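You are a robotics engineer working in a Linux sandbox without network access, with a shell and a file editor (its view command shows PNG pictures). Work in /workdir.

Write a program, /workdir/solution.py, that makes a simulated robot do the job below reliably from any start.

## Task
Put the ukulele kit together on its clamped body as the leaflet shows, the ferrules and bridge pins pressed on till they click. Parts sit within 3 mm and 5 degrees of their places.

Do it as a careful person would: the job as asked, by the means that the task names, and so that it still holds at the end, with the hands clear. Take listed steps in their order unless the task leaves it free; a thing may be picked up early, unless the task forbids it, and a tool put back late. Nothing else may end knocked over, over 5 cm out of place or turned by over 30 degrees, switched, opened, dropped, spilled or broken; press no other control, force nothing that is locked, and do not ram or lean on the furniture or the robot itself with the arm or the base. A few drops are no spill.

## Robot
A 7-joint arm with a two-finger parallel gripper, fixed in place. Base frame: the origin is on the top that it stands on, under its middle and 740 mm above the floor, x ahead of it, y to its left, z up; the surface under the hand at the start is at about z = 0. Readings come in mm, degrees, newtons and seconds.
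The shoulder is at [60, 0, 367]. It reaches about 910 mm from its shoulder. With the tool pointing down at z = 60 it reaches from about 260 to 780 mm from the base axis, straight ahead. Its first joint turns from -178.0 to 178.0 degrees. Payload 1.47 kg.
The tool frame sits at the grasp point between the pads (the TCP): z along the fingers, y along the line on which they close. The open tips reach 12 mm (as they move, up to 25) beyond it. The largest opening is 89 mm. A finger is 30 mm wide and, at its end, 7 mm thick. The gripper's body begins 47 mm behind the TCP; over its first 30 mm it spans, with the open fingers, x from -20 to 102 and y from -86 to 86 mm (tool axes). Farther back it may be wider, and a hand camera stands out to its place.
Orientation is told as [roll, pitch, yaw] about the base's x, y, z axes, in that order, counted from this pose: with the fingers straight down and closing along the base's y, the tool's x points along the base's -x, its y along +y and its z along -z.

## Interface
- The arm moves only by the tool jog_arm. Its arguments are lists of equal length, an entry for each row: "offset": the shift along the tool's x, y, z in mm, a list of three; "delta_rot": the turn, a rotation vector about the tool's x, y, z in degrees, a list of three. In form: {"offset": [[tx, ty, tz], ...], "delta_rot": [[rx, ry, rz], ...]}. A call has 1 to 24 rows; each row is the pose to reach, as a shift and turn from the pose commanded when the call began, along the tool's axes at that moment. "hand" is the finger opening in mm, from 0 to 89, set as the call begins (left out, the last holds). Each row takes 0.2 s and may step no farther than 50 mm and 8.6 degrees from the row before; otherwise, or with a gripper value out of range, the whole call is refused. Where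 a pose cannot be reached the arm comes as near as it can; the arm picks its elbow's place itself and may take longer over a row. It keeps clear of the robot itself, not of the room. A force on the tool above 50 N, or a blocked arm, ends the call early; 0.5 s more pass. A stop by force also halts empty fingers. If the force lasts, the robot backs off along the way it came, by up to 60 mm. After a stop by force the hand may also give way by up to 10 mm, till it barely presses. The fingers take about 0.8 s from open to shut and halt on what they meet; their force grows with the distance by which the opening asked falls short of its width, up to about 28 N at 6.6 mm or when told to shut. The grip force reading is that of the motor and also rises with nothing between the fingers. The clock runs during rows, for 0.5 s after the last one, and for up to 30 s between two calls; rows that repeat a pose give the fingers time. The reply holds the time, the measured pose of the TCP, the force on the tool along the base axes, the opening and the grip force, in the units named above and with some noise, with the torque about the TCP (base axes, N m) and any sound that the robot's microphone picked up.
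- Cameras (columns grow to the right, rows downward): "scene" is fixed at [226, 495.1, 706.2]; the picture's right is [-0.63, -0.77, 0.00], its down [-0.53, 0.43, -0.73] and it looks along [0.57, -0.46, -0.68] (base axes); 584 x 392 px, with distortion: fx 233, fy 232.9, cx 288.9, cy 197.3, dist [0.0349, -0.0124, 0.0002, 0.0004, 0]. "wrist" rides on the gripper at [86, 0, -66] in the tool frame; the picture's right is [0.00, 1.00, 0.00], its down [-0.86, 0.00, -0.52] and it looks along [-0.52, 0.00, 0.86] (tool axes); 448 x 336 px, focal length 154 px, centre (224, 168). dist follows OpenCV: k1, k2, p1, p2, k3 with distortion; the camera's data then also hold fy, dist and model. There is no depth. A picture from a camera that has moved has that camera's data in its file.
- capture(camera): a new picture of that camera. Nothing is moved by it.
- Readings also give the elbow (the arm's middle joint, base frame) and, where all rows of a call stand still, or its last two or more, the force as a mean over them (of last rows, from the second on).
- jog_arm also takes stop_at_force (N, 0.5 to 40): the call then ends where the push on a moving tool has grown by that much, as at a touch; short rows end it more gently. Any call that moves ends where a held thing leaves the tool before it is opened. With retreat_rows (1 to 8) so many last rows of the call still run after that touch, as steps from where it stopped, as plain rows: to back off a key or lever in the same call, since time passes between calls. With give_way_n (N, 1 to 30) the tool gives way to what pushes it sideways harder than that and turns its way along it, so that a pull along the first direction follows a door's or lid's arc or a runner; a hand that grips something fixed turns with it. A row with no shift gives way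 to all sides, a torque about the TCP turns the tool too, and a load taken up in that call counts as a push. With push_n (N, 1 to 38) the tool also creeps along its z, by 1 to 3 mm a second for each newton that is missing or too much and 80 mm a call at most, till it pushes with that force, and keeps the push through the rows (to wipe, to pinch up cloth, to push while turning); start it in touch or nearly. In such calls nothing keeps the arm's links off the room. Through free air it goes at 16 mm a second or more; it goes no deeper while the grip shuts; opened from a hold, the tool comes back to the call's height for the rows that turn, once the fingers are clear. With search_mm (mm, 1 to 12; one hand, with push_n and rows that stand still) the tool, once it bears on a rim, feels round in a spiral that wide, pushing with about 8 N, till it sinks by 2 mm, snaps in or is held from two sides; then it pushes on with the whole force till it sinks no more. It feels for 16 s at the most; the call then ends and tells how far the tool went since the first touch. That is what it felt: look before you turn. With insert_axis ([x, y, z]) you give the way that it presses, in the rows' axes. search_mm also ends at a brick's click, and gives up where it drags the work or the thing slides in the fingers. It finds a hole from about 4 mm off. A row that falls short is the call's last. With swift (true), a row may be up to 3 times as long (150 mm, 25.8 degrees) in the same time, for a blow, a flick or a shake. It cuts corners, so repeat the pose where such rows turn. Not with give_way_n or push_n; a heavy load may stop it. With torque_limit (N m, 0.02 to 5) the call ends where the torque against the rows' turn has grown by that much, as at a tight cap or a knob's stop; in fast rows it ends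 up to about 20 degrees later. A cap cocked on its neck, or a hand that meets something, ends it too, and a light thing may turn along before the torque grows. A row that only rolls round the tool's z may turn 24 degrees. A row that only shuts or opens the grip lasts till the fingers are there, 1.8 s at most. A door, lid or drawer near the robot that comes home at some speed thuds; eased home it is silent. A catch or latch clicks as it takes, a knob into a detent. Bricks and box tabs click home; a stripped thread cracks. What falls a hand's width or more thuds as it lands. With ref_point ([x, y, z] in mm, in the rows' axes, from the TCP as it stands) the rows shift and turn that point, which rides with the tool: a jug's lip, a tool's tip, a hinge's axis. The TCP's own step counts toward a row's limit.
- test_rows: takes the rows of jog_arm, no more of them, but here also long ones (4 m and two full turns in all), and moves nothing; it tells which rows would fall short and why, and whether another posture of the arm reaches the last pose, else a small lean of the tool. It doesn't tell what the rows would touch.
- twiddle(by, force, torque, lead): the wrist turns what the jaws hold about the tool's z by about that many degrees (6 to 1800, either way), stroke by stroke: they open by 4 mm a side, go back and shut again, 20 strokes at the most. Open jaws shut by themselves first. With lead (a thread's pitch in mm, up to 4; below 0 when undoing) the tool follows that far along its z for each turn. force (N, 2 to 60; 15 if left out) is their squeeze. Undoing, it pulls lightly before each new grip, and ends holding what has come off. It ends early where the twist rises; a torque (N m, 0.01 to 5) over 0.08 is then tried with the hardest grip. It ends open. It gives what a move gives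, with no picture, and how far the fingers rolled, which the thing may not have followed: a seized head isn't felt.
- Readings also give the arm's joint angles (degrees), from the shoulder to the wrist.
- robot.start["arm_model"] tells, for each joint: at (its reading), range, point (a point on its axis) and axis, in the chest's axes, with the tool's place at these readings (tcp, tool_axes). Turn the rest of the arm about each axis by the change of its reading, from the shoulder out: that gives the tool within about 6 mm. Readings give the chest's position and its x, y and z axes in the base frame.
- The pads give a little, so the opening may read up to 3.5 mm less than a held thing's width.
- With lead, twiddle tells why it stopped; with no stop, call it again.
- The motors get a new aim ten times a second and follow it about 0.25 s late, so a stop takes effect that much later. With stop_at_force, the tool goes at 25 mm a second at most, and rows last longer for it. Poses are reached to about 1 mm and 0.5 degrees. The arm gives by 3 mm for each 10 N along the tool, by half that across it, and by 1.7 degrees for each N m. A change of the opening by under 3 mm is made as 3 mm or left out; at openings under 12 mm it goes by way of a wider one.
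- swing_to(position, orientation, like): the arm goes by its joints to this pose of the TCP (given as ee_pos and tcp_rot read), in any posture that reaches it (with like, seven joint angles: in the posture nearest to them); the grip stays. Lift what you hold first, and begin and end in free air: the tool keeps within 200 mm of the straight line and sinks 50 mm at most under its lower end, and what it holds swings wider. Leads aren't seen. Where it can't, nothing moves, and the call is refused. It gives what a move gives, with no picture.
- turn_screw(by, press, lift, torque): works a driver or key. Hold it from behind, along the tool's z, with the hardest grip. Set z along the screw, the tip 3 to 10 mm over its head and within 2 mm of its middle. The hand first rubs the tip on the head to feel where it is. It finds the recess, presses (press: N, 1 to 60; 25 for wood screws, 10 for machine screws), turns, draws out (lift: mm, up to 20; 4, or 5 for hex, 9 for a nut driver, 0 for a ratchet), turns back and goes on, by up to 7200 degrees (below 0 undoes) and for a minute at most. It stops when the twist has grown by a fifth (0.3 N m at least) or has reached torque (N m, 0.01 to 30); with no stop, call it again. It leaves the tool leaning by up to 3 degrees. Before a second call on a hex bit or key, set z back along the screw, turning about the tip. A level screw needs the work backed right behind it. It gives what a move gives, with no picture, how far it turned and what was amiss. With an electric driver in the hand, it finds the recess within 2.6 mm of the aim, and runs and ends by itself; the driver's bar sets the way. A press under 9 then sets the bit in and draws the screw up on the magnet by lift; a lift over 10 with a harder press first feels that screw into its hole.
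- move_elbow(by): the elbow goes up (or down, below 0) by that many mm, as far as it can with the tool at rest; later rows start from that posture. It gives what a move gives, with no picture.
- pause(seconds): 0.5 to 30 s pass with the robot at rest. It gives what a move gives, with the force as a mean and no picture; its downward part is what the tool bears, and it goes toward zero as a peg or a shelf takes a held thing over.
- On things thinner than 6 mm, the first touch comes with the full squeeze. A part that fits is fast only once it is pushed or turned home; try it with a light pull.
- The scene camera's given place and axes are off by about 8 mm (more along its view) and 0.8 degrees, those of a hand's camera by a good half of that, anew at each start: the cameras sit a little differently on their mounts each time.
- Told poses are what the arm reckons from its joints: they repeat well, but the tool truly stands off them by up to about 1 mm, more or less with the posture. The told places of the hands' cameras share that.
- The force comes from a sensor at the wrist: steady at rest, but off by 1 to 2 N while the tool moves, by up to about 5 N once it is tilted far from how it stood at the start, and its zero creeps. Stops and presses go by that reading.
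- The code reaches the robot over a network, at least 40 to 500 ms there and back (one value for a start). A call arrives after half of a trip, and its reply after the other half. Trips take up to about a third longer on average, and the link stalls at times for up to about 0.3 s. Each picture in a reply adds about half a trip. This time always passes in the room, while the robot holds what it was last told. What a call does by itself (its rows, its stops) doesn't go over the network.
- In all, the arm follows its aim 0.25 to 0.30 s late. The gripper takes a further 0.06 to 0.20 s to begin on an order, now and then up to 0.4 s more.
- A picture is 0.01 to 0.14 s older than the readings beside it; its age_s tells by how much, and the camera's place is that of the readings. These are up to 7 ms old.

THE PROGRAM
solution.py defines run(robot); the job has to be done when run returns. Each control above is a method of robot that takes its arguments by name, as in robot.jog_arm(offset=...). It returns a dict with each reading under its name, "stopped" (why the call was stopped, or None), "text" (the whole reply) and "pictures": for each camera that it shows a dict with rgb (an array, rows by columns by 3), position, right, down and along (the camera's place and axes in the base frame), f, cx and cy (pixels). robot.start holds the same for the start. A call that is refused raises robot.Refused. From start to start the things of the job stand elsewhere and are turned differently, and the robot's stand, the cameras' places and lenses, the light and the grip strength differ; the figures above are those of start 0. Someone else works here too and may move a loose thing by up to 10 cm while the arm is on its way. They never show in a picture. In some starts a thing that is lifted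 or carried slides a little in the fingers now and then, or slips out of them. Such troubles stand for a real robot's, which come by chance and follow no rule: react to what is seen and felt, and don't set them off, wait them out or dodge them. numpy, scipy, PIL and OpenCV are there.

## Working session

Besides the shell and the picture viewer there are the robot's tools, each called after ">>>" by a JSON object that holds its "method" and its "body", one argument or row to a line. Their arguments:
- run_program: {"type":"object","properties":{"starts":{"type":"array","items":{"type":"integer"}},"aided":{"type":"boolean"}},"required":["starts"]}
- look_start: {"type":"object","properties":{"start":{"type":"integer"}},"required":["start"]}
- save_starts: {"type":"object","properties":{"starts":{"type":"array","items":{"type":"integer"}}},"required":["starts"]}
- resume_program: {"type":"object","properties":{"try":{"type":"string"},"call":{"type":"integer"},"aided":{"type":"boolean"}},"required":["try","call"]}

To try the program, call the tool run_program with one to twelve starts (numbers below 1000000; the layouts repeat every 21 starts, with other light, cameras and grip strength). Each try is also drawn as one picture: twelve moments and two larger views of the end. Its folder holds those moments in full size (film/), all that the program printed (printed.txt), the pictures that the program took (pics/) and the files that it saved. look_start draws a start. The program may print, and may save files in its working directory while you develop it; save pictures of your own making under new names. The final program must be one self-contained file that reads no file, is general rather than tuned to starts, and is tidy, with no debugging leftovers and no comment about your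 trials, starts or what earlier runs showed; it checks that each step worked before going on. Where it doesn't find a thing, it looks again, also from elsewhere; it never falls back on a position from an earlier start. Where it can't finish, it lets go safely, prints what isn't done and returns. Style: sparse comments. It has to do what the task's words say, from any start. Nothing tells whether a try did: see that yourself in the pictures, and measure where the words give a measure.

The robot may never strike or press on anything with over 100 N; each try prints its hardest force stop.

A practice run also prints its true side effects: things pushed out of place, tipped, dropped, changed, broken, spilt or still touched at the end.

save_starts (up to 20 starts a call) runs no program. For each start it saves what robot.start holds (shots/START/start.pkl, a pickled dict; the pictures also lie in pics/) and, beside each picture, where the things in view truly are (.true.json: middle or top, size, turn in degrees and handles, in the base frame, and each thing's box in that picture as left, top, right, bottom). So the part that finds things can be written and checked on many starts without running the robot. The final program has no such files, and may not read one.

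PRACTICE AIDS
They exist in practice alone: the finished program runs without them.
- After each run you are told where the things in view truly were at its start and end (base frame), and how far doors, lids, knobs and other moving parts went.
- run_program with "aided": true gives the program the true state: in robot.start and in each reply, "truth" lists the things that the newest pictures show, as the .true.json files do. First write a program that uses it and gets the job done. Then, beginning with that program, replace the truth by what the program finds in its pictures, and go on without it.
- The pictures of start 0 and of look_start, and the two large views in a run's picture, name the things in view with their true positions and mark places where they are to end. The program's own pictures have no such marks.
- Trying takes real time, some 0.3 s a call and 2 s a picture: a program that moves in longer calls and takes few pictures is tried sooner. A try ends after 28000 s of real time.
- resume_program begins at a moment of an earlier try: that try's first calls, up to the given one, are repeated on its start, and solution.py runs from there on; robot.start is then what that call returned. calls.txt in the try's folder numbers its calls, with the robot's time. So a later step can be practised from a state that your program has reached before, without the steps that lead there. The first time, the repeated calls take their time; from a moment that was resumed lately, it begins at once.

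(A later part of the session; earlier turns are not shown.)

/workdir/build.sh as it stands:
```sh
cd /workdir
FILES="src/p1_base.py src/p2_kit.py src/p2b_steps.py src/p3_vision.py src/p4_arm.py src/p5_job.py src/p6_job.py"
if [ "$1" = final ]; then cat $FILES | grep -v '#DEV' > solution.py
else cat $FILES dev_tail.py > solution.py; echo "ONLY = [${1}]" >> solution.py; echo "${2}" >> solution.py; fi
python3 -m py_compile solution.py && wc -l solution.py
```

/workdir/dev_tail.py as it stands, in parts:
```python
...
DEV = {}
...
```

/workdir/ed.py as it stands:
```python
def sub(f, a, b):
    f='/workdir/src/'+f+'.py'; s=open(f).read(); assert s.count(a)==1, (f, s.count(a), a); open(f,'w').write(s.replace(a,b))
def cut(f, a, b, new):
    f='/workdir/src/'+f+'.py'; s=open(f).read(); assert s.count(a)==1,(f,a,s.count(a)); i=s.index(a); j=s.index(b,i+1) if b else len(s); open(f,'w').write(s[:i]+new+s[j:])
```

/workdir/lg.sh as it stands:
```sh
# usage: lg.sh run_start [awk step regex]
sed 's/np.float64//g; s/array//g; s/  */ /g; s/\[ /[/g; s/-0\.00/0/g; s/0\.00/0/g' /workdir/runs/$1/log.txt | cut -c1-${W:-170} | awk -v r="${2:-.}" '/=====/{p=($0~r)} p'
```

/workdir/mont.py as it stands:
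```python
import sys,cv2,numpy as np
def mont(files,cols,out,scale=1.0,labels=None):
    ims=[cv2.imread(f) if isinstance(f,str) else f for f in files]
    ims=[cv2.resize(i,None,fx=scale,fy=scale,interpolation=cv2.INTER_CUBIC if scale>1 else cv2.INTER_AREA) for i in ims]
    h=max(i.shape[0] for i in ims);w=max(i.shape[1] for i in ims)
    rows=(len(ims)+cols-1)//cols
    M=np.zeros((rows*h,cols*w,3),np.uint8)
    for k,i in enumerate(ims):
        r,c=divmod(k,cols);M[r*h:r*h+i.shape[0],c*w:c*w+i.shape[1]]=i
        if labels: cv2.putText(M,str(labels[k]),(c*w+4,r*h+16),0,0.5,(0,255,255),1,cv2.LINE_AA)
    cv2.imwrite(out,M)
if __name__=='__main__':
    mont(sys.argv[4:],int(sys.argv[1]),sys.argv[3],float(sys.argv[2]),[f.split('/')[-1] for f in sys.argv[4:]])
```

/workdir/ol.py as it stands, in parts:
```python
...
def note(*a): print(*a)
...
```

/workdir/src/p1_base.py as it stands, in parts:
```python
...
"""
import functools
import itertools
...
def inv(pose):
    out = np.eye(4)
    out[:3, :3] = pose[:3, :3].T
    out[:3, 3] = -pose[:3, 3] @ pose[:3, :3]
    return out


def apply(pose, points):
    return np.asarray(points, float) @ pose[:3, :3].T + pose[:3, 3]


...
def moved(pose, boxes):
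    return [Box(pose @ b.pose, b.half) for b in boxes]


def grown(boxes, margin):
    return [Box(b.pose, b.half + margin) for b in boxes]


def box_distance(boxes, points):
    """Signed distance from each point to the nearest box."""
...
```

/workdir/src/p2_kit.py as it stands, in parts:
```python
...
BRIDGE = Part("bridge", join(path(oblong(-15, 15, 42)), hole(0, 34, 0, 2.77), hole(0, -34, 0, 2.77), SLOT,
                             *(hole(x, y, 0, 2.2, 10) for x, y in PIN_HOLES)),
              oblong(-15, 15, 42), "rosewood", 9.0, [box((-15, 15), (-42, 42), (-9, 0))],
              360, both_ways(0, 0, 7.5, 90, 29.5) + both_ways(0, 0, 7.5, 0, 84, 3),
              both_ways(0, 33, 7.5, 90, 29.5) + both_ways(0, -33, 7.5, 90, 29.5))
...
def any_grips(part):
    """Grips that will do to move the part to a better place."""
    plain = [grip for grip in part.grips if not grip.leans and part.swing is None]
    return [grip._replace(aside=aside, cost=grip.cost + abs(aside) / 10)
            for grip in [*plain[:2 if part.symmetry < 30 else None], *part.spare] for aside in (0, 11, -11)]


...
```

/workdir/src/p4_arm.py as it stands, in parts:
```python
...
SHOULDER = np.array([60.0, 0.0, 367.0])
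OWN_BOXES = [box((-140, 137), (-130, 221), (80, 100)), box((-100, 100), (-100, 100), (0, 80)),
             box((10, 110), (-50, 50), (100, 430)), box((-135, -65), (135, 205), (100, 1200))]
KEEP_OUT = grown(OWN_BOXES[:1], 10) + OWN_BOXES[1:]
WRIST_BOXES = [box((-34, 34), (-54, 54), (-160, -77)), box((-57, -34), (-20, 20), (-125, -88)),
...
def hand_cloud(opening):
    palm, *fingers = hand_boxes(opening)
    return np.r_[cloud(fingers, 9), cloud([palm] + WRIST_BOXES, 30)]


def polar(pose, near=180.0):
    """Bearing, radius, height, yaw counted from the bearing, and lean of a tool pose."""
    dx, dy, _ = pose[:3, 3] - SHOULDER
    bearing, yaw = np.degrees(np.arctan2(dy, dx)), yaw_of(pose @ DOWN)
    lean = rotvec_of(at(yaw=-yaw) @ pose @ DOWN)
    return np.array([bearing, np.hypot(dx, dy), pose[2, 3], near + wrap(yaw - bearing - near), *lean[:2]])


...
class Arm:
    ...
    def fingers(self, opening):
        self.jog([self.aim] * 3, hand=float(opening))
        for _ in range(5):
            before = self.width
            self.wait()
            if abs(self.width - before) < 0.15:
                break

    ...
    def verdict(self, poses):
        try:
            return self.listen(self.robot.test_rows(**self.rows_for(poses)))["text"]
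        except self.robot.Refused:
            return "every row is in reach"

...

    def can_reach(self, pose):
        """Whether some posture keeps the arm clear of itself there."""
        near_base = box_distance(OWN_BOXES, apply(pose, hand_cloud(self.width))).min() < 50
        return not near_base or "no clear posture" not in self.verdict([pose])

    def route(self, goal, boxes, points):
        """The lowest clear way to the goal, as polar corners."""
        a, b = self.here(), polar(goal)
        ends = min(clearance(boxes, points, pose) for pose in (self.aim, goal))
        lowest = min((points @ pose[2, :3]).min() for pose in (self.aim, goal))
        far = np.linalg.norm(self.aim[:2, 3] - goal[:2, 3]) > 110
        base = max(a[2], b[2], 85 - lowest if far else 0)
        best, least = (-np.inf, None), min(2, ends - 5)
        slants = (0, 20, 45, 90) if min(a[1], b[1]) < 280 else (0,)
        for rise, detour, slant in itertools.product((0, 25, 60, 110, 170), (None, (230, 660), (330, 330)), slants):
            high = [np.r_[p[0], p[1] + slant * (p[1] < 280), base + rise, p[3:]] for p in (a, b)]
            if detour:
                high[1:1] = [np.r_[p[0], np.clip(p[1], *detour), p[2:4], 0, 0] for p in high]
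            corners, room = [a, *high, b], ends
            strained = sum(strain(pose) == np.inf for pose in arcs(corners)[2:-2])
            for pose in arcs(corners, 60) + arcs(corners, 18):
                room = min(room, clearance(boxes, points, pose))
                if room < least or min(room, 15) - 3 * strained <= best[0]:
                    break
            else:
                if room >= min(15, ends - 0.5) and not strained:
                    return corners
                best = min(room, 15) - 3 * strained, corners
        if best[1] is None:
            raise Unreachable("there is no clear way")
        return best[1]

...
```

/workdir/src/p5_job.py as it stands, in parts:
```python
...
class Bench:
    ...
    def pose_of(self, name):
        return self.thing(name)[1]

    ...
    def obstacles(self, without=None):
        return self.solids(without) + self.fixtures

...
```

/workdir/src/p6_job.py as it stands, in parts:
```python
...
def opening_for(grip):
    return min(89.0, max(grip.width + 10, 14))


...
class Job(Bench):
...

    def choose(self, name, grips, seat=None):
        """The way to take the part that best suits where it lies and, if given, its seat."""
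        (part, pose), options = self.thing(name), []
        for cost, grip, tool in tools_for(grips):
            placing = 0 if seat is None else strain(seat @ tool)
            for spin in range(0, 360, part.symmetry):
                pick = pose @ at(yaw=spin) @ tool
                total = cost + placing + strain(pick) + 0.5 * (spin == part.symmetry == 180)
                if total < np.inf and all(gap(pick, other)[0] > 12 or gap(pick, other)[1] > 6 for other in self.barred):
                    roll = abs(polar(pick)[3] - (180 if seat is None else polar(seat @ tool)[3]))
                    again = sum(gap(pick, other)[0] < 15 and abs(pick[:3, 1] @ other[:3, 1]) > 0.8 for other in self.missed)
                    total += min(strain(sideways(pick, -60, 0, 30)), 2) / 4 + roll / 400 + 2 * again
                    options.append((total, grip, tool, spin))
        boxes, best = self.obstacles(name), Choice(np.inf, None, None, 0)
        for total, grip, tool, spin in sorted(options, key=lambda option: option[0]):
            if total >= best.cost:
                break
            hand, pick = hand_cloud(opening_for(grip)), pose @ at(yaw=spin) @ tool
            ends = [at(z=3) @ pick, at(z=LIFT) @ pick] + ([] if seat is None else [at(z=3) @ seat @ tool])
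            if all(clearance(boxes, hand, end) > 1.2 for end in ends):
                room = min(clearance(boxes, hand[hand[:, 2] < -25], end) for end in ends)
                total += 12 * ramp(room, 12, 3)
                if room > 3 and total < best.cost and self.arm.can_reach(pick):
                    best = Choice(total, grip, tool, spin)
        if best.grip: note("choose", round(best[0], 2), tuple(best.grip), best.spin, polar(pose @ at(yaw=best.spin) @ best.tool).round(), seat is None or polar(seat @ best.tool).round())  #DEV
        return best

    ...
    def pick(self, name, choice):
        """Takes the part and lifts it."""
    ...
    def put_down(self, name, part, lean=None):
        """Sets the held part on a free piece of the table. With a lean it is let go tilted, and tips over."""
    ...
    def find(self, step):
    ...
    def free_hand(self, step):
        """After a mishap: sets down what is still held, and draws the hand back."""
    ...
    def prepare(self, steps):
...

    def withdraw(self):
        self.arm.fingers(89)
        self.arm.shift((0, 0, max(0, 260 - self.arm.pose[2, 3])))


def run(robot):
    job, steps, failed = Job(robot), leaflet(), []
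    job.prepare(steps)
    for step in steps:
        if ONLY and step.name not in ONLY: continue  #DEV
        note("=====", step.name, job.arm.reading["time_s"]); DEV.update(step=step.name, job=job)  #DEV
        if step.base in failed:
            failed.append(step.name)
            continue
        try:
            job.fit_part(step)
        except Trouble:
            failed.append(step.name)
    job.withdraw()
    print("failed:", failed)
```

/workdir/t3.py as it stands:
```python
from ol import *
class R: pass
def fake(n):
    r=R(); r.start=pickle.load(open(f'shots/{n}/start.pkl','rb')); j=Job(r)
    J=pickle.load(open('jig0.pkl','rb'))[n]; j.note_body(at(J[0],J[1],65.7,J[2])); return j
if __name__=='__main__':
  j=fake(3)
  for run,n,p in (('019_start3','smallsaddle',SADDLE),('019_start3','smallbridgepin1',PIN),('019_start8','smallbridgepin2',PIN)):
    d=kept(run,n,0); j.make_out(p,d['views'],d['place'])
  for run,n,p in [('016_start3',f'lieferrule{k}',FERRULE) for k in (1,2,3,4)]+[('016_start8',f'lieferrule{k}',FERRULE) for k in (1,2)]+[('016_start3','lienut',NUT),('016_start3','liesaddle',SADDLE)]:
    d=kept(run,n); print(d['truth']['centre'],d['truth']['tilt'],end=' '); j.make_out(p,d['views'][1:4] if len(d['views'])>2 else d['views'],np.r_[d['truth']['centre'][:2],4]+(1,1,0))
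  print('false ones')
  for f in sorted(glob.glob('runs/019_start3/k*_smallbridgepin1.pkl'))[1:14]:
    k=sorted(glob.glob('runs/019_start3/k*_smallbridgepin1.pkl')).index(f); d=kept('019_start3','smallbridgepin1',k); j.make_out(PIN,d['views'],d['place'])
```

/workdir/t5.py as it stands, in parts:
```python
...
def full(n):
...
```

```bash
cd /workdir && cat > t2.py <<'EOF'
from t5 import *
import ol
for n in (13,14):
    j,steps=full(n); ol.note=lambda *a: None
    def show(tag):
        for g,seat in ((BRIDGE.grips,j.seat(steps[8])),(any_grips(BRIDGE),None)):
            c=j.choose('bridge',g,seat); print(n,tag,round(c.cost,1),c.grip and (tuple(c.grip)[:6],polar(j.pose_of('bridge')@c.tool).round()))
    show('before'); print(apply(inv(j.body),j.pose_of('bridge')[:3,3]), apply(inv(j.body),j.pose_of('rosette')[:3,3]), apply(inv(j.body),SHOULDER))
    for s in steps[:8]:
        j.stock.pop(s.name,None); j.where[s.name]=s.part,j.seat(s)
        if s.name in('neck','rosette'): show(s.name)
EOF
python3 t2.py; W=150 sh lg.sh 023_start35 '= bridge [0-9]' | head -30
```

```text
13 before 28.0 ((0, 0, 7.5, 180, 84, 0), array([ -5., 115.,  22., 344.,  -0.,  40.]))
13 before 22.7 ((0, 0, 7.5, 180, 84, 0), array([ -5., 115.,  22., 344.,  -0.,  40.]))
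[-398.  -108.   -56.7] [-480.   -32.   -54.1] [-408.  -220.   301.3]
13 neck 30.5 ((0, 0, 7.5, 180, 84, 0), array([ -5., 113.,  22., 344.,  -0.,  36.]))
13 neck 26.7 ((0, 0, 7.5, 180, 84, 0), array([ -5., 113.,  22., 344.,  -0.,  36.]))
13 rosette inf None
13 rosette inf None
14 before 7.6 ((0, 0, 7.5, 0, 84, 0), array([  6., 137.,  19., 175.,  -0., -16.]))
14 before 7.5 ((0, 0, 7.5, 0, 84, 0), array([  6., 137.,  19., 175.,  -0., -16.]))
[-356.4  -62.6  -56.7] [-466.78  -42.74  -54.1 ] [-347.33 -204.    301.3 ]
14 neck inf None
14 neck inf None
14 rosette inf None
14 rosette inf None
===== bridge 1025.5
spot bridge ((1.81), (0.95), ([200.06, 13.97, 9.12]), 1, 0)
choose 16.59 (0, 0, 7.5, 90, 29.5, 0, 0, None) 0 [8.00 141.00 31.00 263.00 0 -32.00] [-64.00 511.00 97.00 244.00 0 -32.00]
choose 16.36 (0, 33, 7.5, 90, 29.5, 0, 0.0, None) 0 [19.00 148.00 31.00 252.00 0 -24.00] True
 !! short ((17.207563381452232), (0.40465937177434574)) [31.9, 3.7, 0.5, 173.5, -54.8, 33.9, -4.4] [0.50 -0.80 -0.20]
 !! short ((17.17470124094673), (0.40465937177434574)) [31.8, 3.6, 0.4, 173.7, -55.0, 33.8, -4.3] [0.60 -0.80 -0.10]
 unwind [8.2, -14.9, -0.2, 123.6, -0.3, 71.4, 0.4] [456.40 54.70 380.40]
 !! short ((18.183125826196274), (0.35973564028016713)) [11.1, 2.3, 21.2, 174.6, -56.0, 34.3, -3.9] [0.70 -0.80 0.30]
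TROUBLE the arm could not get there
 !! short ((15.000333329629713), (0.0)) [11.3, 0.9, 21.6, 175.1, -54.0, 34.4, -5.5] [0.60 -0.70 0]
 straighten 0 [8.00 -54.00 -35.00 177.00 -22.00 62.00 -120] [-11.00 -48.00 -10 178.00 1.00 59.00 -137.00]
spot bridge ((1.76), (0.96), ([200.10, 14.14, 9.37]), 1, 0)
choose 16.2 (0, 0, 7.5, 90, 29.5, 0, 0, None) 0 [8.00 141.00 31.00 263.00 0 -32.00] [-64.00 511.00 97.00 244.00 0 -32.00]
choose 15.84 (0, 33, 7.5, 90, 29.5, 0, 0.0, None) 0 [19.00 148.00 31.00 251.00 0 -24.00] True
 !! short ((18.256246008618863), (0.062489311206992706)) [48.0, 2.1, -15.0, 174.7, -53.1, 33.3, -5.5] [0.50 -0.70 0]
 !! short ((18.126450457765717), (0.062489311206992706)) [48.1, 2.0, -14.9, 174.9, -53.1, 33.3, -5.4] [0.50 -0.80 0.20]
 unwind [8.0, -14.9, 0.1, 123.8, 0.0, 71.3, 0.1] [456.10 56.90 379.80]
 !! short ((17.831765225609384), (0.1750976734186984)) [11.0, 2.7, 21.1, 174.4, -56.0, 34.5, -3.5] [0.60 -0.70 0.10]
TROUBLE the arm could not get there
 straighten 0 [35.00 -86.00 -68.00 173.00 -56.00 89.00 -92.00] [4.00 -53.00 -30 178.00 -17.00 61.00 -124.00]
spot bridge ((1.65), (0.92), ([200.17, 14.23, 9.36]), 1, 0)
choose 16.34 (0, 0, 7.5, 90, 29.5, 0, 0, None) 0 [8.00 141.00 31.00 263.00 0 -32.00] [-64.00 511.00 97.00 244.00 0 -32.00]
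choose 16.08 (0, 33, 7.5, 90, 29.5, 0, 0.0, None) 0 [19.00 148.00 31.00 252.00 0 -24.00] True
 !! short ((18.29915565673536), (0.12937907881742444)) [-0.3, 2.8, 32.2, 174.3, -56.5, 35.1, -3.4] [0.40 -0.60 0]
 !! short ((18.00437287954563), (0.12937907881742444)) [-0.2, 2.7, 32.4, 174.5, -56.3, 35.0, -3.4] [0.60 -0.70 -0.10]
 unwind [8.3, -15.1, -0.1, 123.9, 0.0, 71.1, 0.3] [456.20 57.20 380.40]
 !! short ((18.976375544139035), (0.2896169406106652)) [11.6, 2.0, 20.9, 174.8, -55.0, 34.6, -4.6] [0.70 -0.60 -0.10]
TROUBLE the arm could not get there
 !! short ((16.20154313638053), (0.0)) [11.8, 1.1, 21.1, 175.1, -53.7, 34.7, -5.7] [0.60 -0.70 -0.20]
 straighten 0 [8.00 -54.00 -36.00 177.00 -22.00 62.00 -120] [-11.00 -48.00 -10 178.00 1.00 58.00 -137.00]
```

```bash
cd /workdir && W=150 sh lg.sh 023_start32 '= (saddle|nut)' | grep -v "^ push\|^down\|^ *(" | head -50
```

```text
===== nut 653.0
choose 11.46 (0, 0, 4.5, 270, 5.9, 0, 0, None) 0 [28.00 139.00 48.00 285.00 0 28.00] [-37.00 560 101.00 262.00 0 28.00]
choose 7.44 (0, 0, 6, 180, 34.9, 0, 0.0, None) 0 [30 145.00 46.00 193.00 0 -36.00] True
source 0.82 0.78 302 [-1.92 -0.09 0.22 0 0 0.01] [223.92 108.81 13.22]
item 1.0 74 1.0 [2.32 0.02 0.22 0 -0.01 -0.13]
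at [0.48 -0.12 -0.24 0.09 0.10 0.12] [0 -0.30 -0.30]
closed 34.6 27.6 [0.10 -0.40 -0.10]
put down [-2.00 384.00 34.00 182.00 0 -36.00] [436.08 -12.57 10.94]
sightings [436.08 -12.57 0] [[438.0, -27.0, 4.0], [438.0, 1.0, 4.0], [278.0, -63.0, 70.0], [568.0, 163.0, 4.0]]
 straighten 0 [-45.00 24.00 38.00 141.00 -59.00 35.00 -36.00] [15.00 19.00 -18.00 145.00 -25.00 21.00 -59.00]
make out [436.08 -20.57 4.00] 0.93 (True, False, ([436.13, -12.52, 10.20]), 0) []
choose 0.42 (0, 0, 4.5, 270, 5.9, 0, 0, None) 0 [-2.00 376.00 31.00 92.00 0 0] [-37.00 561.00 97.00 262.00 0 0]
source 0.99 0.76 128 [0.11 0.55 0 0 0 0.10] [436.23 -11.97 10.21]
at [0.03 -0.37 0.27 0.20 -0.10 0.08] [0 -0.10 -0.40]
closed 5.9 28.0 [0 -0.10 -0.50]
in hand 1.0 20 [-0.13 0.03 0 0.02 0.24 -0.01]
in hand 1.0 20 [0 0.02 0 0.01 0.11 0]
socket 0.91 446 [0.10 0.21 0.21] [-0.13 0.20 0.51 0.03 0.06 0.12]
gauge 0.23 [-0.20 -0.20 -0.10]
settled (0, 0) [0.10 0.08 -0.40 0.01 -0.19 -0.22]
 !! short ((3.302167732984357), (0.40082266331885735)) [-29.4, 37.1, -8.2, 106.1, 7.9, 37.2, -87.3] [-3.00 1.90 5.60]
 !! short ((3.307567081708254), (0.09999999999998874)) [-29.2, 35.3, -8.5, 106.3, 7.4, 38.9, -87.1] [0 -0.20 -1.10]
press 6 0.0 -0.79
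in place nut 1.0 61 [-0.48 0.36 0.03 0 0 -0.08] 0
===== saddle 1319.8
choose 17.07 (0, 23, 6, 270, 3, 0, 0.0, None) 0 [9.00 116.00 48.00 304.00 0 40] True
 straighten 0 [39.00 -34.00 -74.00 169.00 -17.00 63.00 -140] [11.00 -16.00 -37.00 169.00 7.00 61.00 -160]
 straighten 332.33 [35.00 -65.00 -39.00 146.00 2.00 110 -111.00] [3.00 -49.00 -20 145.00 11.00 113.00 -138.00]
source 0.95 0.77 472 [0.29 0.02 0.67 0 0 0.02] [222.63 106.60 13.64]
item 1.0 102 1.0 [-0.41 0.13 0 0 0 -0.28]
at [0.55 -0.17 0.13 -0.11 0 0.14] [-0.70 -0.20 -1.20]
closed 3.1 25.4 [-0.50 -0.10 -1.30]
 straighten 351.34 [88.00 -45.00 -101.00 94.00 -15.00 50 -50] [113.00 -22.00 -140 94.00 27.00 52.00 -75.00]
put down [-24.00 640 36.00 234.00 0 40] [671.25 -246.73 12.84]
 straighten 268.17 [127.00 -26.00 -147.00 78.00 -6.00 72.00 -42.00] [-30 23.00 2.00 77.00 8.00 72.00 -50]
sightings [671.25 -246.73 0] [[571.0, -331.0, 50.0], [517.0, -329.0, 79.0], [507.0, -341.0, 79.0], [695.0, -237.0, 4.0]]
make out [569.25 -334.73 49.94] 0.56 (False, False, ([585.97, -347.39, 48.94]), -135) []
choose 7.97 (10, 0, 2.8, 180, 53.8, -13, 0, None) 0 [-34.00 630 72.00 259.00 0 -44.00] True
source 0.44 -0.11 66 [7.09 -0.92 0.01 0 0 10.50] [580.30 -351.75 48.95]
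TROUBLE the saddle is not where it was
sightings [581.72 -351.63 0] [[600.0, -364.0, 50.0], [522.0, -328.0, 79.0], [568.0, -330.0, 50.0], [656.0, -258.0, 4.0]]
make out [597.72 -363.63 49.94] 0.53 None []
make out [575.72 -339.63 49.94] 0.53 None []
make out [517.72 -329.63 78.85] 0.53 None []
make out [567.72 -335.63 49.94] 0.53 None []
 straighten 0 [3.00 32.00 -36.00 103.00 13.00 44.00 44.00] [-23.00 27.00 -6.00 103.00 -10 44.00 58.00]
sightings [581.72 -351.63 0] [[598.0, -364.0, 50.0], [572.0, -338.0, 50.0], [504.0, -344.0, 79.0], [516.0, -334.0, 79.0]]
make out [501.72 -345.63 78.85] 0.53 None []
make out [491.72 -323.63 74.76] 0.53 None []
TROUBLE the saddle was not found
```

```bash
cd /workdir && cat > e1.py <<'EOF'
from ed import *
sub('p4_arm','grown(OWN_BOXES[:1], 10)','grown(OWN_BOXES[:1], 3)')
cut('p4_arm','''    def can_reach(self''','''    def route(''','''    def can_reach(self, poses, opening):
        """Whether some posture keeps the arm clear of the robot itself at each of the poses."""
        if min(box_distance(OWN_BOXES, apply(pose, hand_cloud(opening))).min() for pose in poses) > 40:
            return True
        if abs(self.width - opening) > 2:
            self.fingers(opening)
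        return not any("no clear posture" in self.verdict([pose]) for pose in poses)

''')
sub('p6_job','self.arm.can_reach(pick):','self.arm.can_reach([pick, ends[1]], opening_for(grip)):')
sub('p6_job','def choose(self, name, grips, seat=None):','def choose(self, name, grips, seat=None, planned=()):')
sub('p6_job','boxes, best = self.obstacles(name), Choice','boxes, best = self.obstacles(name) + list(planned), Choice')
sub('p6_job','''    def withdraw(self):''','''    def make_room(self, steps):
        """Moves those large parts aside that the growing ukulele would shut in."""
        seats, planned = {"body": self.body}, []
        for step in steps:
            name, grips = step.name, any_grips(step.part)
            later = self.choose(name, grips, planned=planned) if planned and name in self.where else None
            if later and later.cost > 15 and (now := self.choose(name, grips)).cost + 6 < later.cost:
                try:
                    self.pick(name, now)
                    self.put_down(name, step.part)
                except Trouble as trouble:
                    note("TROUBLE", trouble)  #DEV
                    self.free_hand(step)
                with contextlib.suppress(Trouble):
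                    self.find(step)
            seats[name] = seats[step.base] @ step.seat
            planned += moved(seats[name], grown(step.part.boxes, 1))

    def withdraw(self):''')
sub('p6_job','''    job.prepare(steps)
''','''    job.prepare(steps)
    note("=====", "room", job.arm.reading["time_s"])  #DEV
    job.make_room(steps)
''')
sub('p1_base','import functools','import contextlib\nimport functools')
EOF
python3 e1.py; python3 -V; sed -i 's/j.arm.can_reach=lambda p: [^;]*;/j.arm.can_reach=lambda p,o: True;/' t5.py; python3 t5.py 11 13 14; sh build.sh '' 'ATTEMPTS=5; DEV["short"]=1'
```

```text
Python 3.13.15
11  6.0  1.6  1.7  2.4  2.5  0.1 15.8/6.5 11.9/6.3  0.9  0.8  0.8  0.2  0.3 inf/19.9
13  0.1  0.0  1.5  0.0  1.5  1.4  1.5  2.5 27.3/24.6  0.0  0.9  0.0  0.9  3.1
14  0.1  0.0  2.1  0.0  1.8  1.9  0.5  2.5 inf/inf  0.0  1.4  0.8  2.3  0.3
1994 solution.py
```

>>> {"method": "run_program", "body": {
  "starts": [42,43,44,45,46,47,48,49,50,53,55,56]
}}

```text
start 42: the program ran to its end; ended at 1649 s after 1021 calls; force stops 0; side effects: none; picture: runs/026_start42/film.png
truly, at the start (base frame, mm): ukulele neck middle [593.0, 31.0, 31.0], turned -135.0 degrees; fretboard middle [272.0, 150.0, 15.0], turned -111.0 degrees; bridge middle [432.0, 358.0, 5.0], turned -69.0 degrees; carved rosette middle [611.0, 213.0, 6.0], turned -114.0 degrees; bone nut middle [224.0, -408.0, 18.0], turned -59.0 degrees; bone saddle middle [244.0, -441.0, 19.0], turned -59.0 degrees; brass ferrule middle [202.0, -333.0, 18.0], turned -149.0 degrees; brass ferrule middle [168.0, -354.0, 18.0], turned -149.0 degrees; bridge pin middle [181.0, -299.0, 14.0], turned -149.0 degrees; brass ferrule middle [220.0, -364.0, 18.0], turned -149.0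 degrees; brass ferrule middle [186.0, -385.0, 18.0], turned -149.0 degrees; neck rest middle [591.0, 30.0, 14.0], turned -135.0 degrees
truly, at the end (base frame, mm): ukulele neck middle [452.0, 57.0, 51.0], turned -135.0 degrees; fretboard middle [401.0, 6.0, 69.0], turned -135.0 degrees; bridge middle [227.0, -169.0, 71.0], turned -135.0 degrees; carved rosette middle [303.0, -93.0, 65.0], turned -135.0 degrees; bone nut middle [478.0, 82.0, 71.0], turned -135.0 degrees; bone saddle middle [232.0, -164.0, 76.0], turned -136.0 degrees; brass ferrule middle [498.0, 127.0, 64.0], turned -52.0 degrees; parts holder middle [194.0, -359.0, 8.0], turned -148.0 degrees; leaflet middle [582.0, -235.0, 133.0], turned -130.0 degrees; fretboard rest middle [273.0, 151.0, 6.0], turned -111.0 degrees
ferrule 1 - it slipped out of the fingers
ferrule 1 - the fingers met something on the way to the ferrule 1
ferrule 1 - the fingers met something on the way to the ferrule 1
ferrule 2 - the ferrule 2 is not in the holder
fretboard - the fingers did not get hold of the fretboard
failed: []

start 43: the program ran to its end; ended at 2230 s after 1369 calls; force stops 0; side effects: none; picture: runs/026_start43/film.png
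truly, at the start (base frame, mm): ukulele neck middle [661.0, 104.0, 31.0], turned -141.0 degrees; fretboard middle [244.0, 131.0, 15.0], turned -124.0 degrees; bridge middle [429.0, 299.0, 5.0], turned -47.0 degrees; carved rosette middle [578.0, 287.0, 6.0], turned -171.0 degrees; bone nut middle [171.0, -396.0, 18.0], turned -58.0 degrees; bone saddle middle [191.0, -428.0, 19.0], turned -58.0 degrees; parts holder middle [140.0, -347.0, 8.0], turned -148.0 degrees
truly, at the end (base frame, mm): ukulele neck middle [453.0, 58.0, 51.0], turned -135.0 degrees; fretboard middle [403.0, 7.0, 69.0], turned -135.0 degrees; bridge middle [226.0, -169.0, 71.0], turned -135.0 degrees; carved rosette middle [302.0, -93.0, 65.0], turned 130.0 degrees; bone nut middle [477.0, 85.0, 71.0], turned -135.0 degrees; bone saddle middle [232.0, -163.0, 76.0], turned -135.0 degrees; brass ferrule middle [552.0, 134.0, 64.0], turned -37.0 degrees; brass ferrule middle [528.0, 158.0, 64.0], turned -88.0 degrees; brass ferrule middle [523.0, 104.0, 64.0], turned -56.0 degrees; brass ferrule middle [499.0, 128.0, 64.0], turned -60.0 degrees; parts holder middle [140.0, -347.0, 8.0], turned -148.0 degrees; fretboard rest middle [245.0, 133.0, 6.0], turned -124.0 degrees
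ferrule 1 - it slipped out of the fingers
ferrule 2 - it slipped out of the fingers
rosette - the rosette is not in its place
rosette - the rosette cannot be reached
rosette - the rosette cannot be reached
rosette - the rosette cannot be reached
rosette - the rosette is not where it was
bridge pin 4 - it slipped out of the fingers
failed: ['rosette']

start 44: the program ran to its end; ended at 2455 s after 1462 calls; force stops 0; side effects: none; picture: runs/026_start44/film.png
truly, at the start (base frame, mm): ukulele neck middle [398.0, 499.0, 31.0], turned -89.0 degrees; fretboard middle [105.0, 344.0, 15.0], turned -72.0 degrees; bridge middle [112.0, 544.0, 5.0], turned 1.0 degrees; carved rosette middle [184.0, 528.0, 6.0], turned -69.0 degrees; bone nut middle [421.0, -79.0, 18.0], turned 14.0 degrees; bone saddle middle [458.0, -70.0, 19.0], turned 14.0 degrees; bridge pin middle [268.0, -96.0, 14.0], turned -76.0 degrees; brass ferrule middle [342.0, -78.0, 18.0], turned -76.0 degrees; bridge pin middle [278.0, -135.0, 14.0], turned -76.0 degrees; brass ferrule middle [352.0, -116.0, 18.0], turned -76.0 degrees; brass ferrule middle [377.0, -69.0, 18.0], turned -76.0 degrees; brass ferrule middle [387.0, -108.0, 18.0], turned -76.0 degrees; parts holder middle [364.0, -93.0, 8.0], turned -76.0 degrees; leaflet middle [585.0, 309.0, 133.0], turned -94.0 degrees
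truly, at the end (base frame, mm): ukulele neck middle [281.0, 361.0, 51.0], turned -90.0 degrees; fretboard middle [281.0, 289.0, 69.0], turned -90.0 degrees; bridge middle [279.0, 41.0, 71.0], turned -90.0 degrees; carved rosette middle [280.0, 148.0, 65.0], turned -120.0 degrees; bone nut middle [281.0, 397.0, 71.0], turned -90.0 degrees; bone saddle middle [427.0, -249.0, 2.0], turned 63.0 degrees; mug middle [620.0, -290.0, 48.0], turned 0.0 degrees; parts holder middle [366.0, -89.0, 8.0], turned -74.0 degrees
bridge - the bridge is not where it was
saddle - the fingers did not get hold of the saddle
saddle - the fingers did not get hold of the saddle
saddle - the fingers did not get hold of the saddle
saddle - the saddle is not in the holder
saddle - the saddle could not be taken the right way up
failed: ['saddle']

start 45: the program ran to its end; ended at 1592 s after 958 calls; force stops 0; side effects: none; picture: runs/026_start45/film.png
truly, at the start (base frame, mm): ukulele neck middle [365.0, 373.0, 31.0], turned -89.0 degrees; fretboard middle [189.0, 250.0, 15.0], turned -94.0 degrees; bridge middle [51.0, 444.0, 5.0], turned -18.0 degrees; carved rosette middle [143.0, 438.0, 6.0], turned -57.0 degrees; bone nut middle [425.0, -268.0, 18.0], turned -25.0 degrees; bone saddle middle [459.0, -284.0, 19.0], turned -25.0 degrees; brass ferrule middle [364.0, -218.0, 18.0], turned -115.0 degrees; brass ferrule middle [347.0, -254.0, 18.0], turned -115.0 degrees; brass ferrule middle [397.0, -233.0, 18.0], turned -115.0 degrees; brass ferrule middle [380.0, -269.0, 18.0], turned -115.0 degrees; leaflet middle [585.0, 216.0, 133.0], turned -85.0 degrees; neck rest middle [365.0, 370.0, 14.0], turned -89.0 degrees
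truly, at the end (base frame, mm): ukulele neck middle [281.0, 260.0, 51.0], turned -90.0 degrees; fretboard middle [281.0, 188.0, 69.0], turned -90.0 degrees; bridge middle [280.0, -59.0, 71.0], turned -90.0 degrees; carved rosette middle [281.0, 48.0, 65.0], turned -115.0 degrees; bone nut middle [282.0, 296.0, 71.0], turned 90.0 degrees; bone saddle middle [280.0, -51.0, 76.0], turned -90.0 degrees; brass ferrule middle [299.0, 341.0, 64.0], turned -40.0 degrees; brass ferrule middle [265.0, 342.0, 64.0], turned -11.0 degrees; parts holder middle [372.0, -244.0, 8.0], turned -115.0 degrees; fretboard rest middle [189.0, 252.0, 6.0], turned -94.0 degrees; leaflet middle [585.0, 216.0, 133.0], turned -85.0 degrees
nut - it slipped out of the fingers
rosette - the rosette is not in its place
rosette - the rosette is not where it was
rosette - the rosette is not where it was
rosette - the fingers met something on the way to the rosette
rosette - the rosette cannot be reached
failed: ['rosette']

start 46: the program ran to its end; ended at 1214 s after 804 calls; force stops 0; side effects: none; picture: runs/026_start46/film.png
truly, at the start (base frame, mm): ukulele neck middle [383.0, 503.0, 31.0], turned -84.0 degrees; fretboard middle [143.0, 348.0, 15.0], turned -82.0 degrees; bridge middle [97.0, 521.0, 5.0], turned 7.0 degrees; carved rosette middle [247.0, 640.0, 6.0], turned -76.0 degrees; bone nut middle [382.0, -131.0, 18.0], turned 18.0 degrees; bone saddle middle [419.0, -119.0, 19.0], turned 18.0 degrees; brass ferrule middle [304.0, -135.0, 18.0], turned -72.0 degrees; brass ferrule middle [316.0, -173.0, 18.0], turned -72.0 degrees; bridge pin middle [266.0, -147.0, 14.0], turned -72.0 degrees; brass ferrule middle [338.0, -124.0, 18.0], turned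 -72.0 degrees; bridge pin middle [278.0, -185.0, 14.0], turned -72.0 degrees; brass ferrule middle [350.0, -162.0, 18.0], turned -72.0 degrees; parts holder middle [327.0, -149.0, 8.0], turned -72.0 degrees; leaflet middle [587.0, 186.0, 133.0], turned -98.0 degrees; mug middle [620.0, -290.0, 48.0], turned 0.0 degrees
truly, at the end (base frame, mm): ukulele neck middle [278.0, 361.0, 51.0], turned -89.0 degrees; fretboard middle [279.0, 289.0, 69.0], turned -89.0 degrees; bridge middle [280.0, 41.0, 71.0], turned -90.0 degrees; carved rosette middle [279.0, 148.0, 65.0], turned -120.0 degrees; bone nut middle [277.0, 397.0, 71.0], turned -89.0 degrees; bone saddle middle [280.0, 49.0, 76.0], turned -90.0 degrees; brass ferrule middle [294.0, 485.0, 64.0], turned 24.0 degrees; brass ferrule middle [260.0, 484.0, 64.0], turned 42.0 degrees; brass ferrule middle [260.0, 442.0, 64.0], turned 8.0 degrees; parts holder middle [326.0, -149.0, 8.0], turned -72.0 degrees; leaflet middle [587.0, 186.0, 133.0], turned -98.0 degrees; fretboard rest middle [143.0, 349.0, 6.0], turned -82.0 degrees
failed: []

start 47: the program ran to its end; ended at 1259 s after 777 calls; force stops 0; side effects: none; picture: runs/026_start47/film.png
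truly, at the start (base frame, mm): ukulele neck middle [646.0, -381.0, 31.0], turned 178.0 degrees; fretboard middle [472.0, -101.0, 15.0], turned 172.0 degrees; bridge middle [718.0, -85.0, 5.0], turned -53.0 degrees; carved rosette middle [670.0, -182.0, 6.0], turned -151.0 degrees; bone nut middle [69.0, -389.0, 18.0], turned -89.0 degrees; bone saddle middle [70.0, -427.0, 19.0], turned -89.0 degrees; brass ferrule middle [89.0, -313.0, 18.0], turned -179.0 degrees; brass ferrule middle [49.0, -313.0, 18.0], turned -179.0 degrees; brass ferrule middle [89.0, -349.0, 18.0], turned -179.0 degrees; brass ferrule middle [49.0, -349.0, 18.0], turned -179.0 degrees; fretboard rest middle [473.0, -101.0, 6.0], turned 172.0 degrees
truly, at the end (base frame, mm): ukulele neck middle [560.0, -280.0, 51.0], turned 180.0 degrees; fretboard middle [488.0, -280.0, 69.0], turned 180.0 degrees; bridge middle [240.0, -280.0, 71.0], turned 180.0 degrees; carved rosette middle [348.0, -280.0, 65.0], turned 150.0 degrees; bone nut middle [595.0, -280.0, 71.0], turned 180.0 degrees; bone saddle middle [248.0, -281.0, 76.0], turned 180.0 degrees; brass ferrule middle [683.0, -298.0, 64.0], turned -128.0 degrees; brass ferrule middle [684.0, -264.0, 64.0], turned -106.0 degrees; bridge pin middle [234.0, -301.0, 76.0], turned -150.0 degrees; brass ferrule middle [641.0, -298.0, 64.0], turned -125.0 degrees; brass ferrule middle [642.0, -264.0, 64.0], turned -100.0 degrees; parts holder middle [69.0, -331.0, 8.0], turned -179.0 degrees; fretboard rest middle [473.0, -101.0, 6.0], turned 172.0 degrees; leaflet middle [490.0, -561.0, 133.0], turned 178.0 degrees
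failed: []

start 48: the program ran to its end; ended at 1215 s after 767 calls; force stops 0; side effects: none; picture: runs/026_start48/film.png
truly, at the start (base frame, mm): ukulele neck middle [371.0, 512.0, 31.0], turned -88.0 degrees; fretboard middle [183.0, 358.0, 15.0], turned -86.0 degrees; bridge middle [96.0, 535.0, 5.0], turned 16.0 degrees; carved rosette middle [196.0, 582.0, 6.0], turned -104.0 degrees; bone nut middle [450.0, -109.0, 18.0], turned 3.0 degrees; bone saddle middle [488.0, -108.0, 19.0], turned 3.0 degrees; parts holder middle [392.0, -112.0, 8.0], turned -87.0 degrees
truly, at the end (base frame, mm): ukulele neck middle [280.0, 361.0, 51.0], turned -90.0 degrees; fretboard middle [280.0, 289.0, 69.0], turned -90.0 degrees; bridge middle [280.0, 41.0, 71.0], turned -90.0 degrees; carved rosette middle [280.0, 149.0, 65.0], turned -120.0 degrees; bone nut middle [280.0, 398.0, 71.0], turned -90.0 degrees; bone saddle middle [281.0, 49.0, 76.0], turned -91.0 degrees; brass ferrule middle [297.0, 443.0, 64.0], turned 4.0 degrees; brass ferrule middle [263.0, 443.0, 64.0], turned 11.0 degrees; parts holder middle [393.0, -111.0, 8.0], turned -88.0 degrees; fretboard rest middle [183.0, 359.0, 6.0], turned -86.0 degrees; leaflet middle [571.0, 322.0, 133.0], turned -92.0 degrees
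rosette - the rosette is not where it was
failed: []

start 49: the program ran to its end; ended at 1174 s after 774 calls; force stops 0; side effects: none; picture: runs/026_start49/film.png
truly, at the start (base frame, mm): ukulele neck middle [411.0, 487.0, 31.0], turned -88.0 degrees; fretboard middle [96.0, 330.0, 15.0], turned -87.0 degrees; bridge middle [183.0, 613.0, 5.0], turned 3.0 degrees; carved rosette middle [265.0, 643.0, 6.0], turned -73.0 degrees; bone nut middle [374.0, -156.0, 18.0], turned -18.0 degrees; bone saddle middle [411.0, -167.0, 19.0], turned -18.0 degrees; brass ferrule middle [308.0, -113.0, 18.0], turned -108.0 degrees; brass ferrule middle [296.0, -151.0, 18.0], turned -108.0 degrees; brass ferrule middle [342.0, -124.0, 18.0], turned -108.0 degrees; brass ferrule middle [330.0, -162.0, 18.0], turned -108.0 degrees; neck rest middle [411.0, 484.0, 14.0], turned -88.0 degrees; leaflet middle [592.0, 198.0, 133.0], turned -92.0 degrees
truly, at the end (base frame, mm): ukulele neck middle [279.0, 361.0, 51.0], turned -90.0 degrees; fretboard middle [279.0, 289.0, 69.0], turned -90.0 degrees; bridge middle [280.0, 40.0, 71.0], turned -90.0 degrees; carved rosette middle [280.0, 148.0, 65.0], turned -120.0 degrees; bone nut middle [278.0, 397.0, 71.0], turned -89.0 degrees; bone saddle middle [280.0, 48.0, 76.0], turned -90.0 degrees; brass ferrule middle [261.0, 443.0, 64.0], turned -15.0 degrees; parts holder middle [319.0, -138.0, 8.0], turned -108.0 degrees; leaflet middle [592.0, 198.0, 133.0], turned -92.0 degrees; fretboard rest middle [96.0, 331.0, 6.0], turned -87.0 degrees
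failed: []

start 50: the program ran to its end; ended at 1160 s after 816 calls; force stops 0; side effects: none; picture: runs/026_start50/film.png
truly, at the start (base frame, mm): ukulele neck middle [395.0, 526.0, 31.0], turned -92.0 degrees; fretboard middle [127.0, 379.0, 15.0], turned -94.0 degrees; bridge middle [143.0, 561.0, 5.0], turned -30.0 degrees; carved rosette middle [230.0, 633.0, 6.0], turned -124.0 degrees; bone nut middle [454.0, -109.0, 18.0], turned -4.0 degrees; bone saddle middle [492.0, -111.0, 19.0], turned -4.0 degrees
truly, at the end (base frame, mm): ukulele neck middle [281.0, 362.0, 51.0], turned -91.0 degrees; fretboard middle [281.0, 290.0, 69.0], turned -91.0 degrees; bridge middle [280.0, 41.0, 71.0], turned -90.0 degrees; carved rosette middle [280.0, 148.0, 65.0], turned -150.0 degrees; bone nut middle [282.0, 398.0, 71.0], turned -90.0 degrees; bone saddle middle [280.0, 49.0, 76.0], turned -90.0 degrees; brass ferrule middle [299.0, 443.0, 64.0], turned -9.0 degrees; brass ferrule middle [265.0, 444.0, 64.0], turned -15.0 degrees; parts holder middle [396.0, -104.0, 8.0], turned -94.0 degrees; fretboard rest middle [127.0, 380.0, 6.0], turned -94.0 degrees
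rosette - the rosette is not where it was
failed: []

start 53: the program ran to its end; ended at 1544 s after 952 calls; force stops 0; side effects: none; picture: runs/026_start53/film.png
truly, at the start (base frame, mm): ukulele neck middle [465.0, -474.0, 31.0], turned 133.0 degrees; fretboard middle [531.0, -153.0, 15.0], turned 128.0 degrees; bridge middle [688.0, -286.0, 5.0], turned -99.0 degrees; carved rosette middle [727.0, -451.0, 6.0], turned 117.0 degrees; bone nut middle [180.0, 68.0, 18.0], turned -137.0 degrees; bone saddle middle [152.0, 42.0, 19.0], turned -137.0 degrees; fretboard rest middle [532.0, -154.0, 6.0], turned 128.0 degrees; parts holder middle [222.0, 107.0, 8.0], turned 133.0 degrees
truly, at the end (base frame, mm): ukulele neck middle [480.0, -311.0, 51.0], turned 135.0 degrees; fretboard middle [429.0, -260.0, 69.0], turned 135.0 degrees; bridge middle [256.0, -85.0, 71.0], turned 135.0 degrees; carved rosette middle [331.0, -161.0, 65.0], turned -165.0 degrees; bone nut middle [506.0, -336.0, 71.0], turned -45.0 degrees; bone saddle middle [261.0, -90.0, 76.0], turned 135.0 degrees; brass ferrule middle [555.0, -411.0, 64.0], turned 60.0 degrees; brass ferrule middle [579.0, -387.0, 64.0], turned 63.0 degrees; brass ferrule middle [526.0, -381.0, 64.0], turned 64.0 degrees; brass ferrule middle [550.0, -357.0, 64.0], turned 67.0 degrees; parts holder middle [223.0, 108.0, 8.0], turned 133.0 degrees; fretboard rest middle [532.0, -154.0, 6.0], turned 128.0 degrees; leaflet middle [200.0, -485.0, 133.0], turned 138.0 degrees
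failed: []

start 55: the program ran to its end; ended at 838 s after 578 calls; force stops 0; side effects: none; picture: runs/026_start55/film.png
truly, at the start (base frame, mm): ukulele neck middle [383.0, -38.0, 31.0], turned -94.0 degrees; fretboard middle [97.0, -241.0, 15.0], turned -88.0 degrees; bridge middle [172.0, -10.0, 5.0], turned -21.0 degrees; carved rosette middle [248.0, 72.0, 6.0], turned -95.0 degrees; bone nut middle [294.0, -665.0, 18.0], turned 9.0 degrees; bone saddle middle [332.0, -659.0, 19.0], turned 9.0 degrees; bridge pin middle [141.0, -670.0, 14.0], turned -81.0 degrees; brass ferrule middle [216.0, -658.0, 18.0], turned -81.0 degrees; bridge pin middle [147.0, -709.0, 14.0], turned -81.0 degrees; brass ferrule middle [222.0, -697.0, 18.0], turned -81.0 degrees; bridge pin middle [176.0, -664.0, 14.0], turned -81.0 degrees; brass ferrule middle [251.0, -652.0, 18.0], turned -81.0 degrees; bridge pin middle [183.0, -703.0, 14.0], turned -81.0 degrees; brass ferrule middle [258.0, -691.0, 18.0], turned -81.0 degrees; leaflet middle [572.0, -270.0, 133.0], turned -94.0 degrees; neck rest middle [383.0, -40.0, 14.0], turned -94.0 degrees
truly, at the end (base frame, mm): ukulele neck middle [281.0, -189.0, 51.0], turned -90.0 degrees; fretboard middle [281.0, -261.0, 69.0], turned -90.0 degrees; bridge middle [172.0, -10.0, 5.0], turned -21.0 degrees; carved rosette middle [280.0, -402.0, 65.0], turned 180.0 degrees; bone nut middle [281.0, -153.0, 71.0], turned 90.0 degrees; bone saddle middle [332.0, -659.0, 19.0], turned 9.0 degrees; bridge pin middle [141.0, -670.0, 14.0], turned -81.0 degrees; brass ferrule middle [298.0, -65.0, 64.0], turned -7.0 degrees; bridge pin middle [147.0, -709.0, 14.0], turned -81.0 degrees; brass ferrule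 middle [264.0, -65.0, 64.0], turned 68.0 degrees; bridge pin middle [183.0, -703.0, 14.0], turned -81.0 degrees; neck rest middle [383.0, -40.0, 14.0], turned -94.0 degrees; fretboard rest middle [97.0, -240.0, 6.0], turned -88.0 degrees; leaflet middle [572.0, -270.0, 133.0], turned -94.0 degrees
bridge - the bridge cannot be reached
bridge - the bridge cannot be reached
bridge - the bridge cannot be reached
bridge - the bridge cannot be reached
bridge - the bridge cannot be reached
failed: ['bridge', 'bridge pin 1', 'bridge pin 2', 'bridge pin 3', 'bridge pin 4', 'saddle']

start 56: the program ran to its end; ended at 1429 s after 899 calls; force stops 0; side effects: none; picture: runs/026_start56/film.png
truly, at the start (base frame, mm): ukulele neck middle [376.0, 31.0, 31.0], turned -91.0 degrees; fretboard middle [140.0, -222.0, 15.0], turned -92.0 degrees; bridge middle [201.0, 14.0, 5.0], turned 1.0 degrees; carved rosette middle [217.0, 125.0, 6.0], turned -117.0 degrees; bone nut middle [282.0, -621.0, 18.0], turned 38.0 degrees; bone saddle middle [312.0, -598.0, 19.0], turned 38.0 degrees; brass ferrule middle [210.0, -651.0, 18.0], turned -52.0 degrees; brass ferrule middle [234.0, -683.0, 18.0], turned -52.0 degrees; brass ferrule middle [238.0, -629.0, 18.0], turned -52.0 degrees; brass ferrule middle [263.0, -661.0, 18.0], turned -52.0 degrees; leaflet middle [580.0, -194.0, 133.0], turned -95.0 degrees
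truly, at the end (base frame, mm): ukulele neck middle [280.0, -139.0, 51.0], turned -90.0 degrees; fretboard middle [280.0, -210.0, 69.0], turned -91.0 degrees; bridge middle [280.0, -459.0, 71.0], turned -90.0 degrees; carved rosette middle [280.0, -352.0, 65.0], turned 120.0 degrees; bone nut middle [281.0, -103.0, 71.0], turned 90.0 degrees; bone saddle middle [280.0, -451.0, 76.0], turned -90.0 degrees; brass ferrule middle [298.0, -57.0, 64.0], turned 21.0 degrees; parts holder middle [236.0, -656.0, 8.0], turned -52.0 degrees; fretboard rest middle [140.0, -220.0, 6.0], turned -92.0 degrees; leaflet middle [580.0, -194.0, 133.0], turned -95.0 degrees
bridge - it slipped out of the fingers
failed: []
```

```bash
cd /workdir; for s in 43 45; do W=130 sh lg.sh 026_start$s '= rosette' | grep -v "^ push\|^ *(" | head -32; done; W=130 sh lg.sh 026_start55 '= (room|bridge [0-9])' | head -20
```

```text
===== rosette 860.0
spot rosette ((1.89), (1.0), ([578.47, 287.78, 11.53]), -141, 0)
choose 0.01 (0, 0, 4, 180, 53.8, 0, 0, None) 60 [29.00 593.00 30 250 0 0] [-21.00 260 89.00 246.00 0 0]
source 0.97 0.95 120 [0.30 -0.31 -0.27 0 0 0] [578.21 287.43 11.26]
at [0.79 -0.08 -0.12 -0.10 0 -0.07] [0 0.70 -1.40]
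closed 54.1 26.3 [0 0.70 -1.30]
in hand 0.9 50 [-0.14 0 0 -0.04 0.15 0.04]
in hand 0.96 50 [0.04 0.02 0 -0.05 -0.10 0.05]
socket 0.99 321 [0.07 0.07 0.12] [0.29 0.08 -0.18 0 0.06 0.02]
gauge 0.08 [-0.10 0.90 -1.50]
settled (0, 0) [-0.04 0.16 0.10 -0.37 -0.01 0.11]
down [0.27 0.04 1.60 0.13 -0.11 -0.39] [0 0 0]
down [0.43 0.21 0.20 0.23 0.29 0.11] [0 0.28 0.40]
press 6 0.0 -0.07
in place rosette 1.0 26 [-0.01 -0.39 -0.03 0.01 0 0] -4.71
in place rosette 0.98 94 [0.14 -0.46 -0.14 0.01 0 0] -4.59
TROUBLE the rosette is not in its place
in place rosette 1.0 94 [0.24 -0.21 -0.05 0.01 0 0] -4.61
spot rosette ((1.09), (0.81), ([228.50, -61.92, -2.98]), -127, 26)
spot rosette ((1.03), (0.67), ([237.66, -63.86, 21.68]), -129, 7)
TROUBLE the rosette cannot be reached
spot rosette ((0.96), (0.61), ([246.29, -56.38, 11.62]), -141, 0)
TROUBLE the rosette cannot be reached
spot rosette 0
spot rosette 0
spot rosette 0
 straighten 0 [-32.00 -34.00 -54.00 146.00 -18.00 60 -90] [-79.00 -20 -10 146.00 9.00 58.00 -113.00]
 straighten 0 [-18.00 26.00 38.00 98.00 -4.00 64.00 -100] [11.00 22.00 4.00 98.00 11.00 64.00 -110]
spot rosette 0
spot rosette 0
spot rosette 0
spot rosette 0
===== rosette 857.7
spot rosette ((1.88), (1.0), ([142.57, 438.31, 11.49]), -87, 0)
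choose 0.01 (0, 0, 4, 180, 53.8, 0, 0, None) 60 [79.00 446.00 30 254.00 0 0] [12.00 225.00 89.00 258.00 0 0]
source 0.93 0.8 120 [0.60 0.02 -0.05 0 0 0] [143.12 438.06 11.44]
at [-0.45 0.16 -0.54 0 0.20 0.28] [0.60 0.10 1.00]
closed 54.0 27.8 [0 0.60 0.60]
in hand 0.87 52 [0.62 -0.19 0 0.32 0.28 -0.31]
in hand 0.75 51 [0.21 0.13 0 0.18 -0.48 -0.18]
socket 0.98 329 [0.07 0.07 0.12] [-0.04 0.19 0.02 0.06 -0.01 -0.02]
gauge 0.44 [0.20 0.10 0.70]
settled (0, 0) [0.38 0.41 -0.49 0.15 0.40 -0.07]
down [-0.18 -0.09 0.60 -0.15 -0.30 -0.07] [0 -0.20 -0.10]
press 6 0.0 0.19
in place rosette 0.93 28 [-0.33 -0.30 -0.10 0 0 0] 4.32
in place rosette 0.95 95 [0.33 0.73 -0.07 -0.02 0.02 0] 4.73
TROUBLE the rosette is not in its place
in place rosette 0.62 120 [1.27 1.03 0.17 -0.03 0.05 0] 4.56
spot rosette ((1.0), (0.72), ([351.64, 92.08, 11.52]), -76, 0)
choose 7.67 (0, 0, 4, 180, 53.8, 0, 0, None) 270 [18.00 304.00 31.00 176.00 0 -8.00] [12.00 225.00 90 258.00 0 -8.00]
source 0.47 0.2 86 [-0.33 -1.36 -0.30 0 0 0] [351.64 93.48 11.22]
TROUBLE the rosette is not where it was
spot rosette ((0.94), (0.62), ([345.40, 92.74, 11.70]), -75, 0)
choose 1.8 (0, 0, 4, 0, 53.8, 11, 1.1, None) 90 [18.00 313.00 31.00 177.00 0 -4.00] True
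source 0.42 0.09 78 [0.37 0.92 -0.04 0 0 0] [345.53 93.73 11.66]
TROUBLE the rosette is not where it was
spot rosette 0
spot rosette ((1.02), (0.67), ([245.79, 85.39, 71.42]), -102, 9)
choose 2.57 (0, 0, 4, 180, 53.8, 0, 0, None) 0 [25.00 201.00 92.00 232.00 9.00 -13.00] [12.00 225.00 91.00 258.00 0 -12.00]
source 0.73 0.11 37 [-2.61 0.06 -1.64 -9.22 1.18 0] [246.66 87.84 69.75]
at [0.93 0.52 -2.02 -0.21 0.10 -0.03] [-0.90 -0.70 5.50]
TROUBLE the fingers met something on the way to the rosette
spot rosette 0
===== room 55.7
choose 0.19 (55, 0, 3.7, 0, 42.5, 0, 0.0, None) 0 [-82.00 299.00 39.00 175.00 0 0] True
choose 2.46 (0, 0, 4, 0, 53.8, 0, 0.0, None) 120 [21.00 199.00 31.00 184.00 0 -8.00] True
===== bridge 782.3
spot bridge ((1.52), (0.95), ([171.63, -10.10, 9.02]), -21, 0)
TROUBLE the bridge cannot be reached
spot bridge ((1.54), (0.95), ([171.97, -10.14, 9.40]), -21, 0)
TROUBLE the bridge cannot be reached
spot bridge ((1.45), (0.89), ([171.96, -10.09, 9.39]), -21, 0)
TROUBLE the bridge cannot be reached
spot bridge ((1.51), (0.93), ([171.95, -10.05, 9.32]), -21, 0)
TROUBLE the bridge cannot be reached
spot bridge ((1.43), (0.89), ([171.90, -10.10, 9.24]), -21, 0)
TROUBLE the bridge cannot be reached
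```

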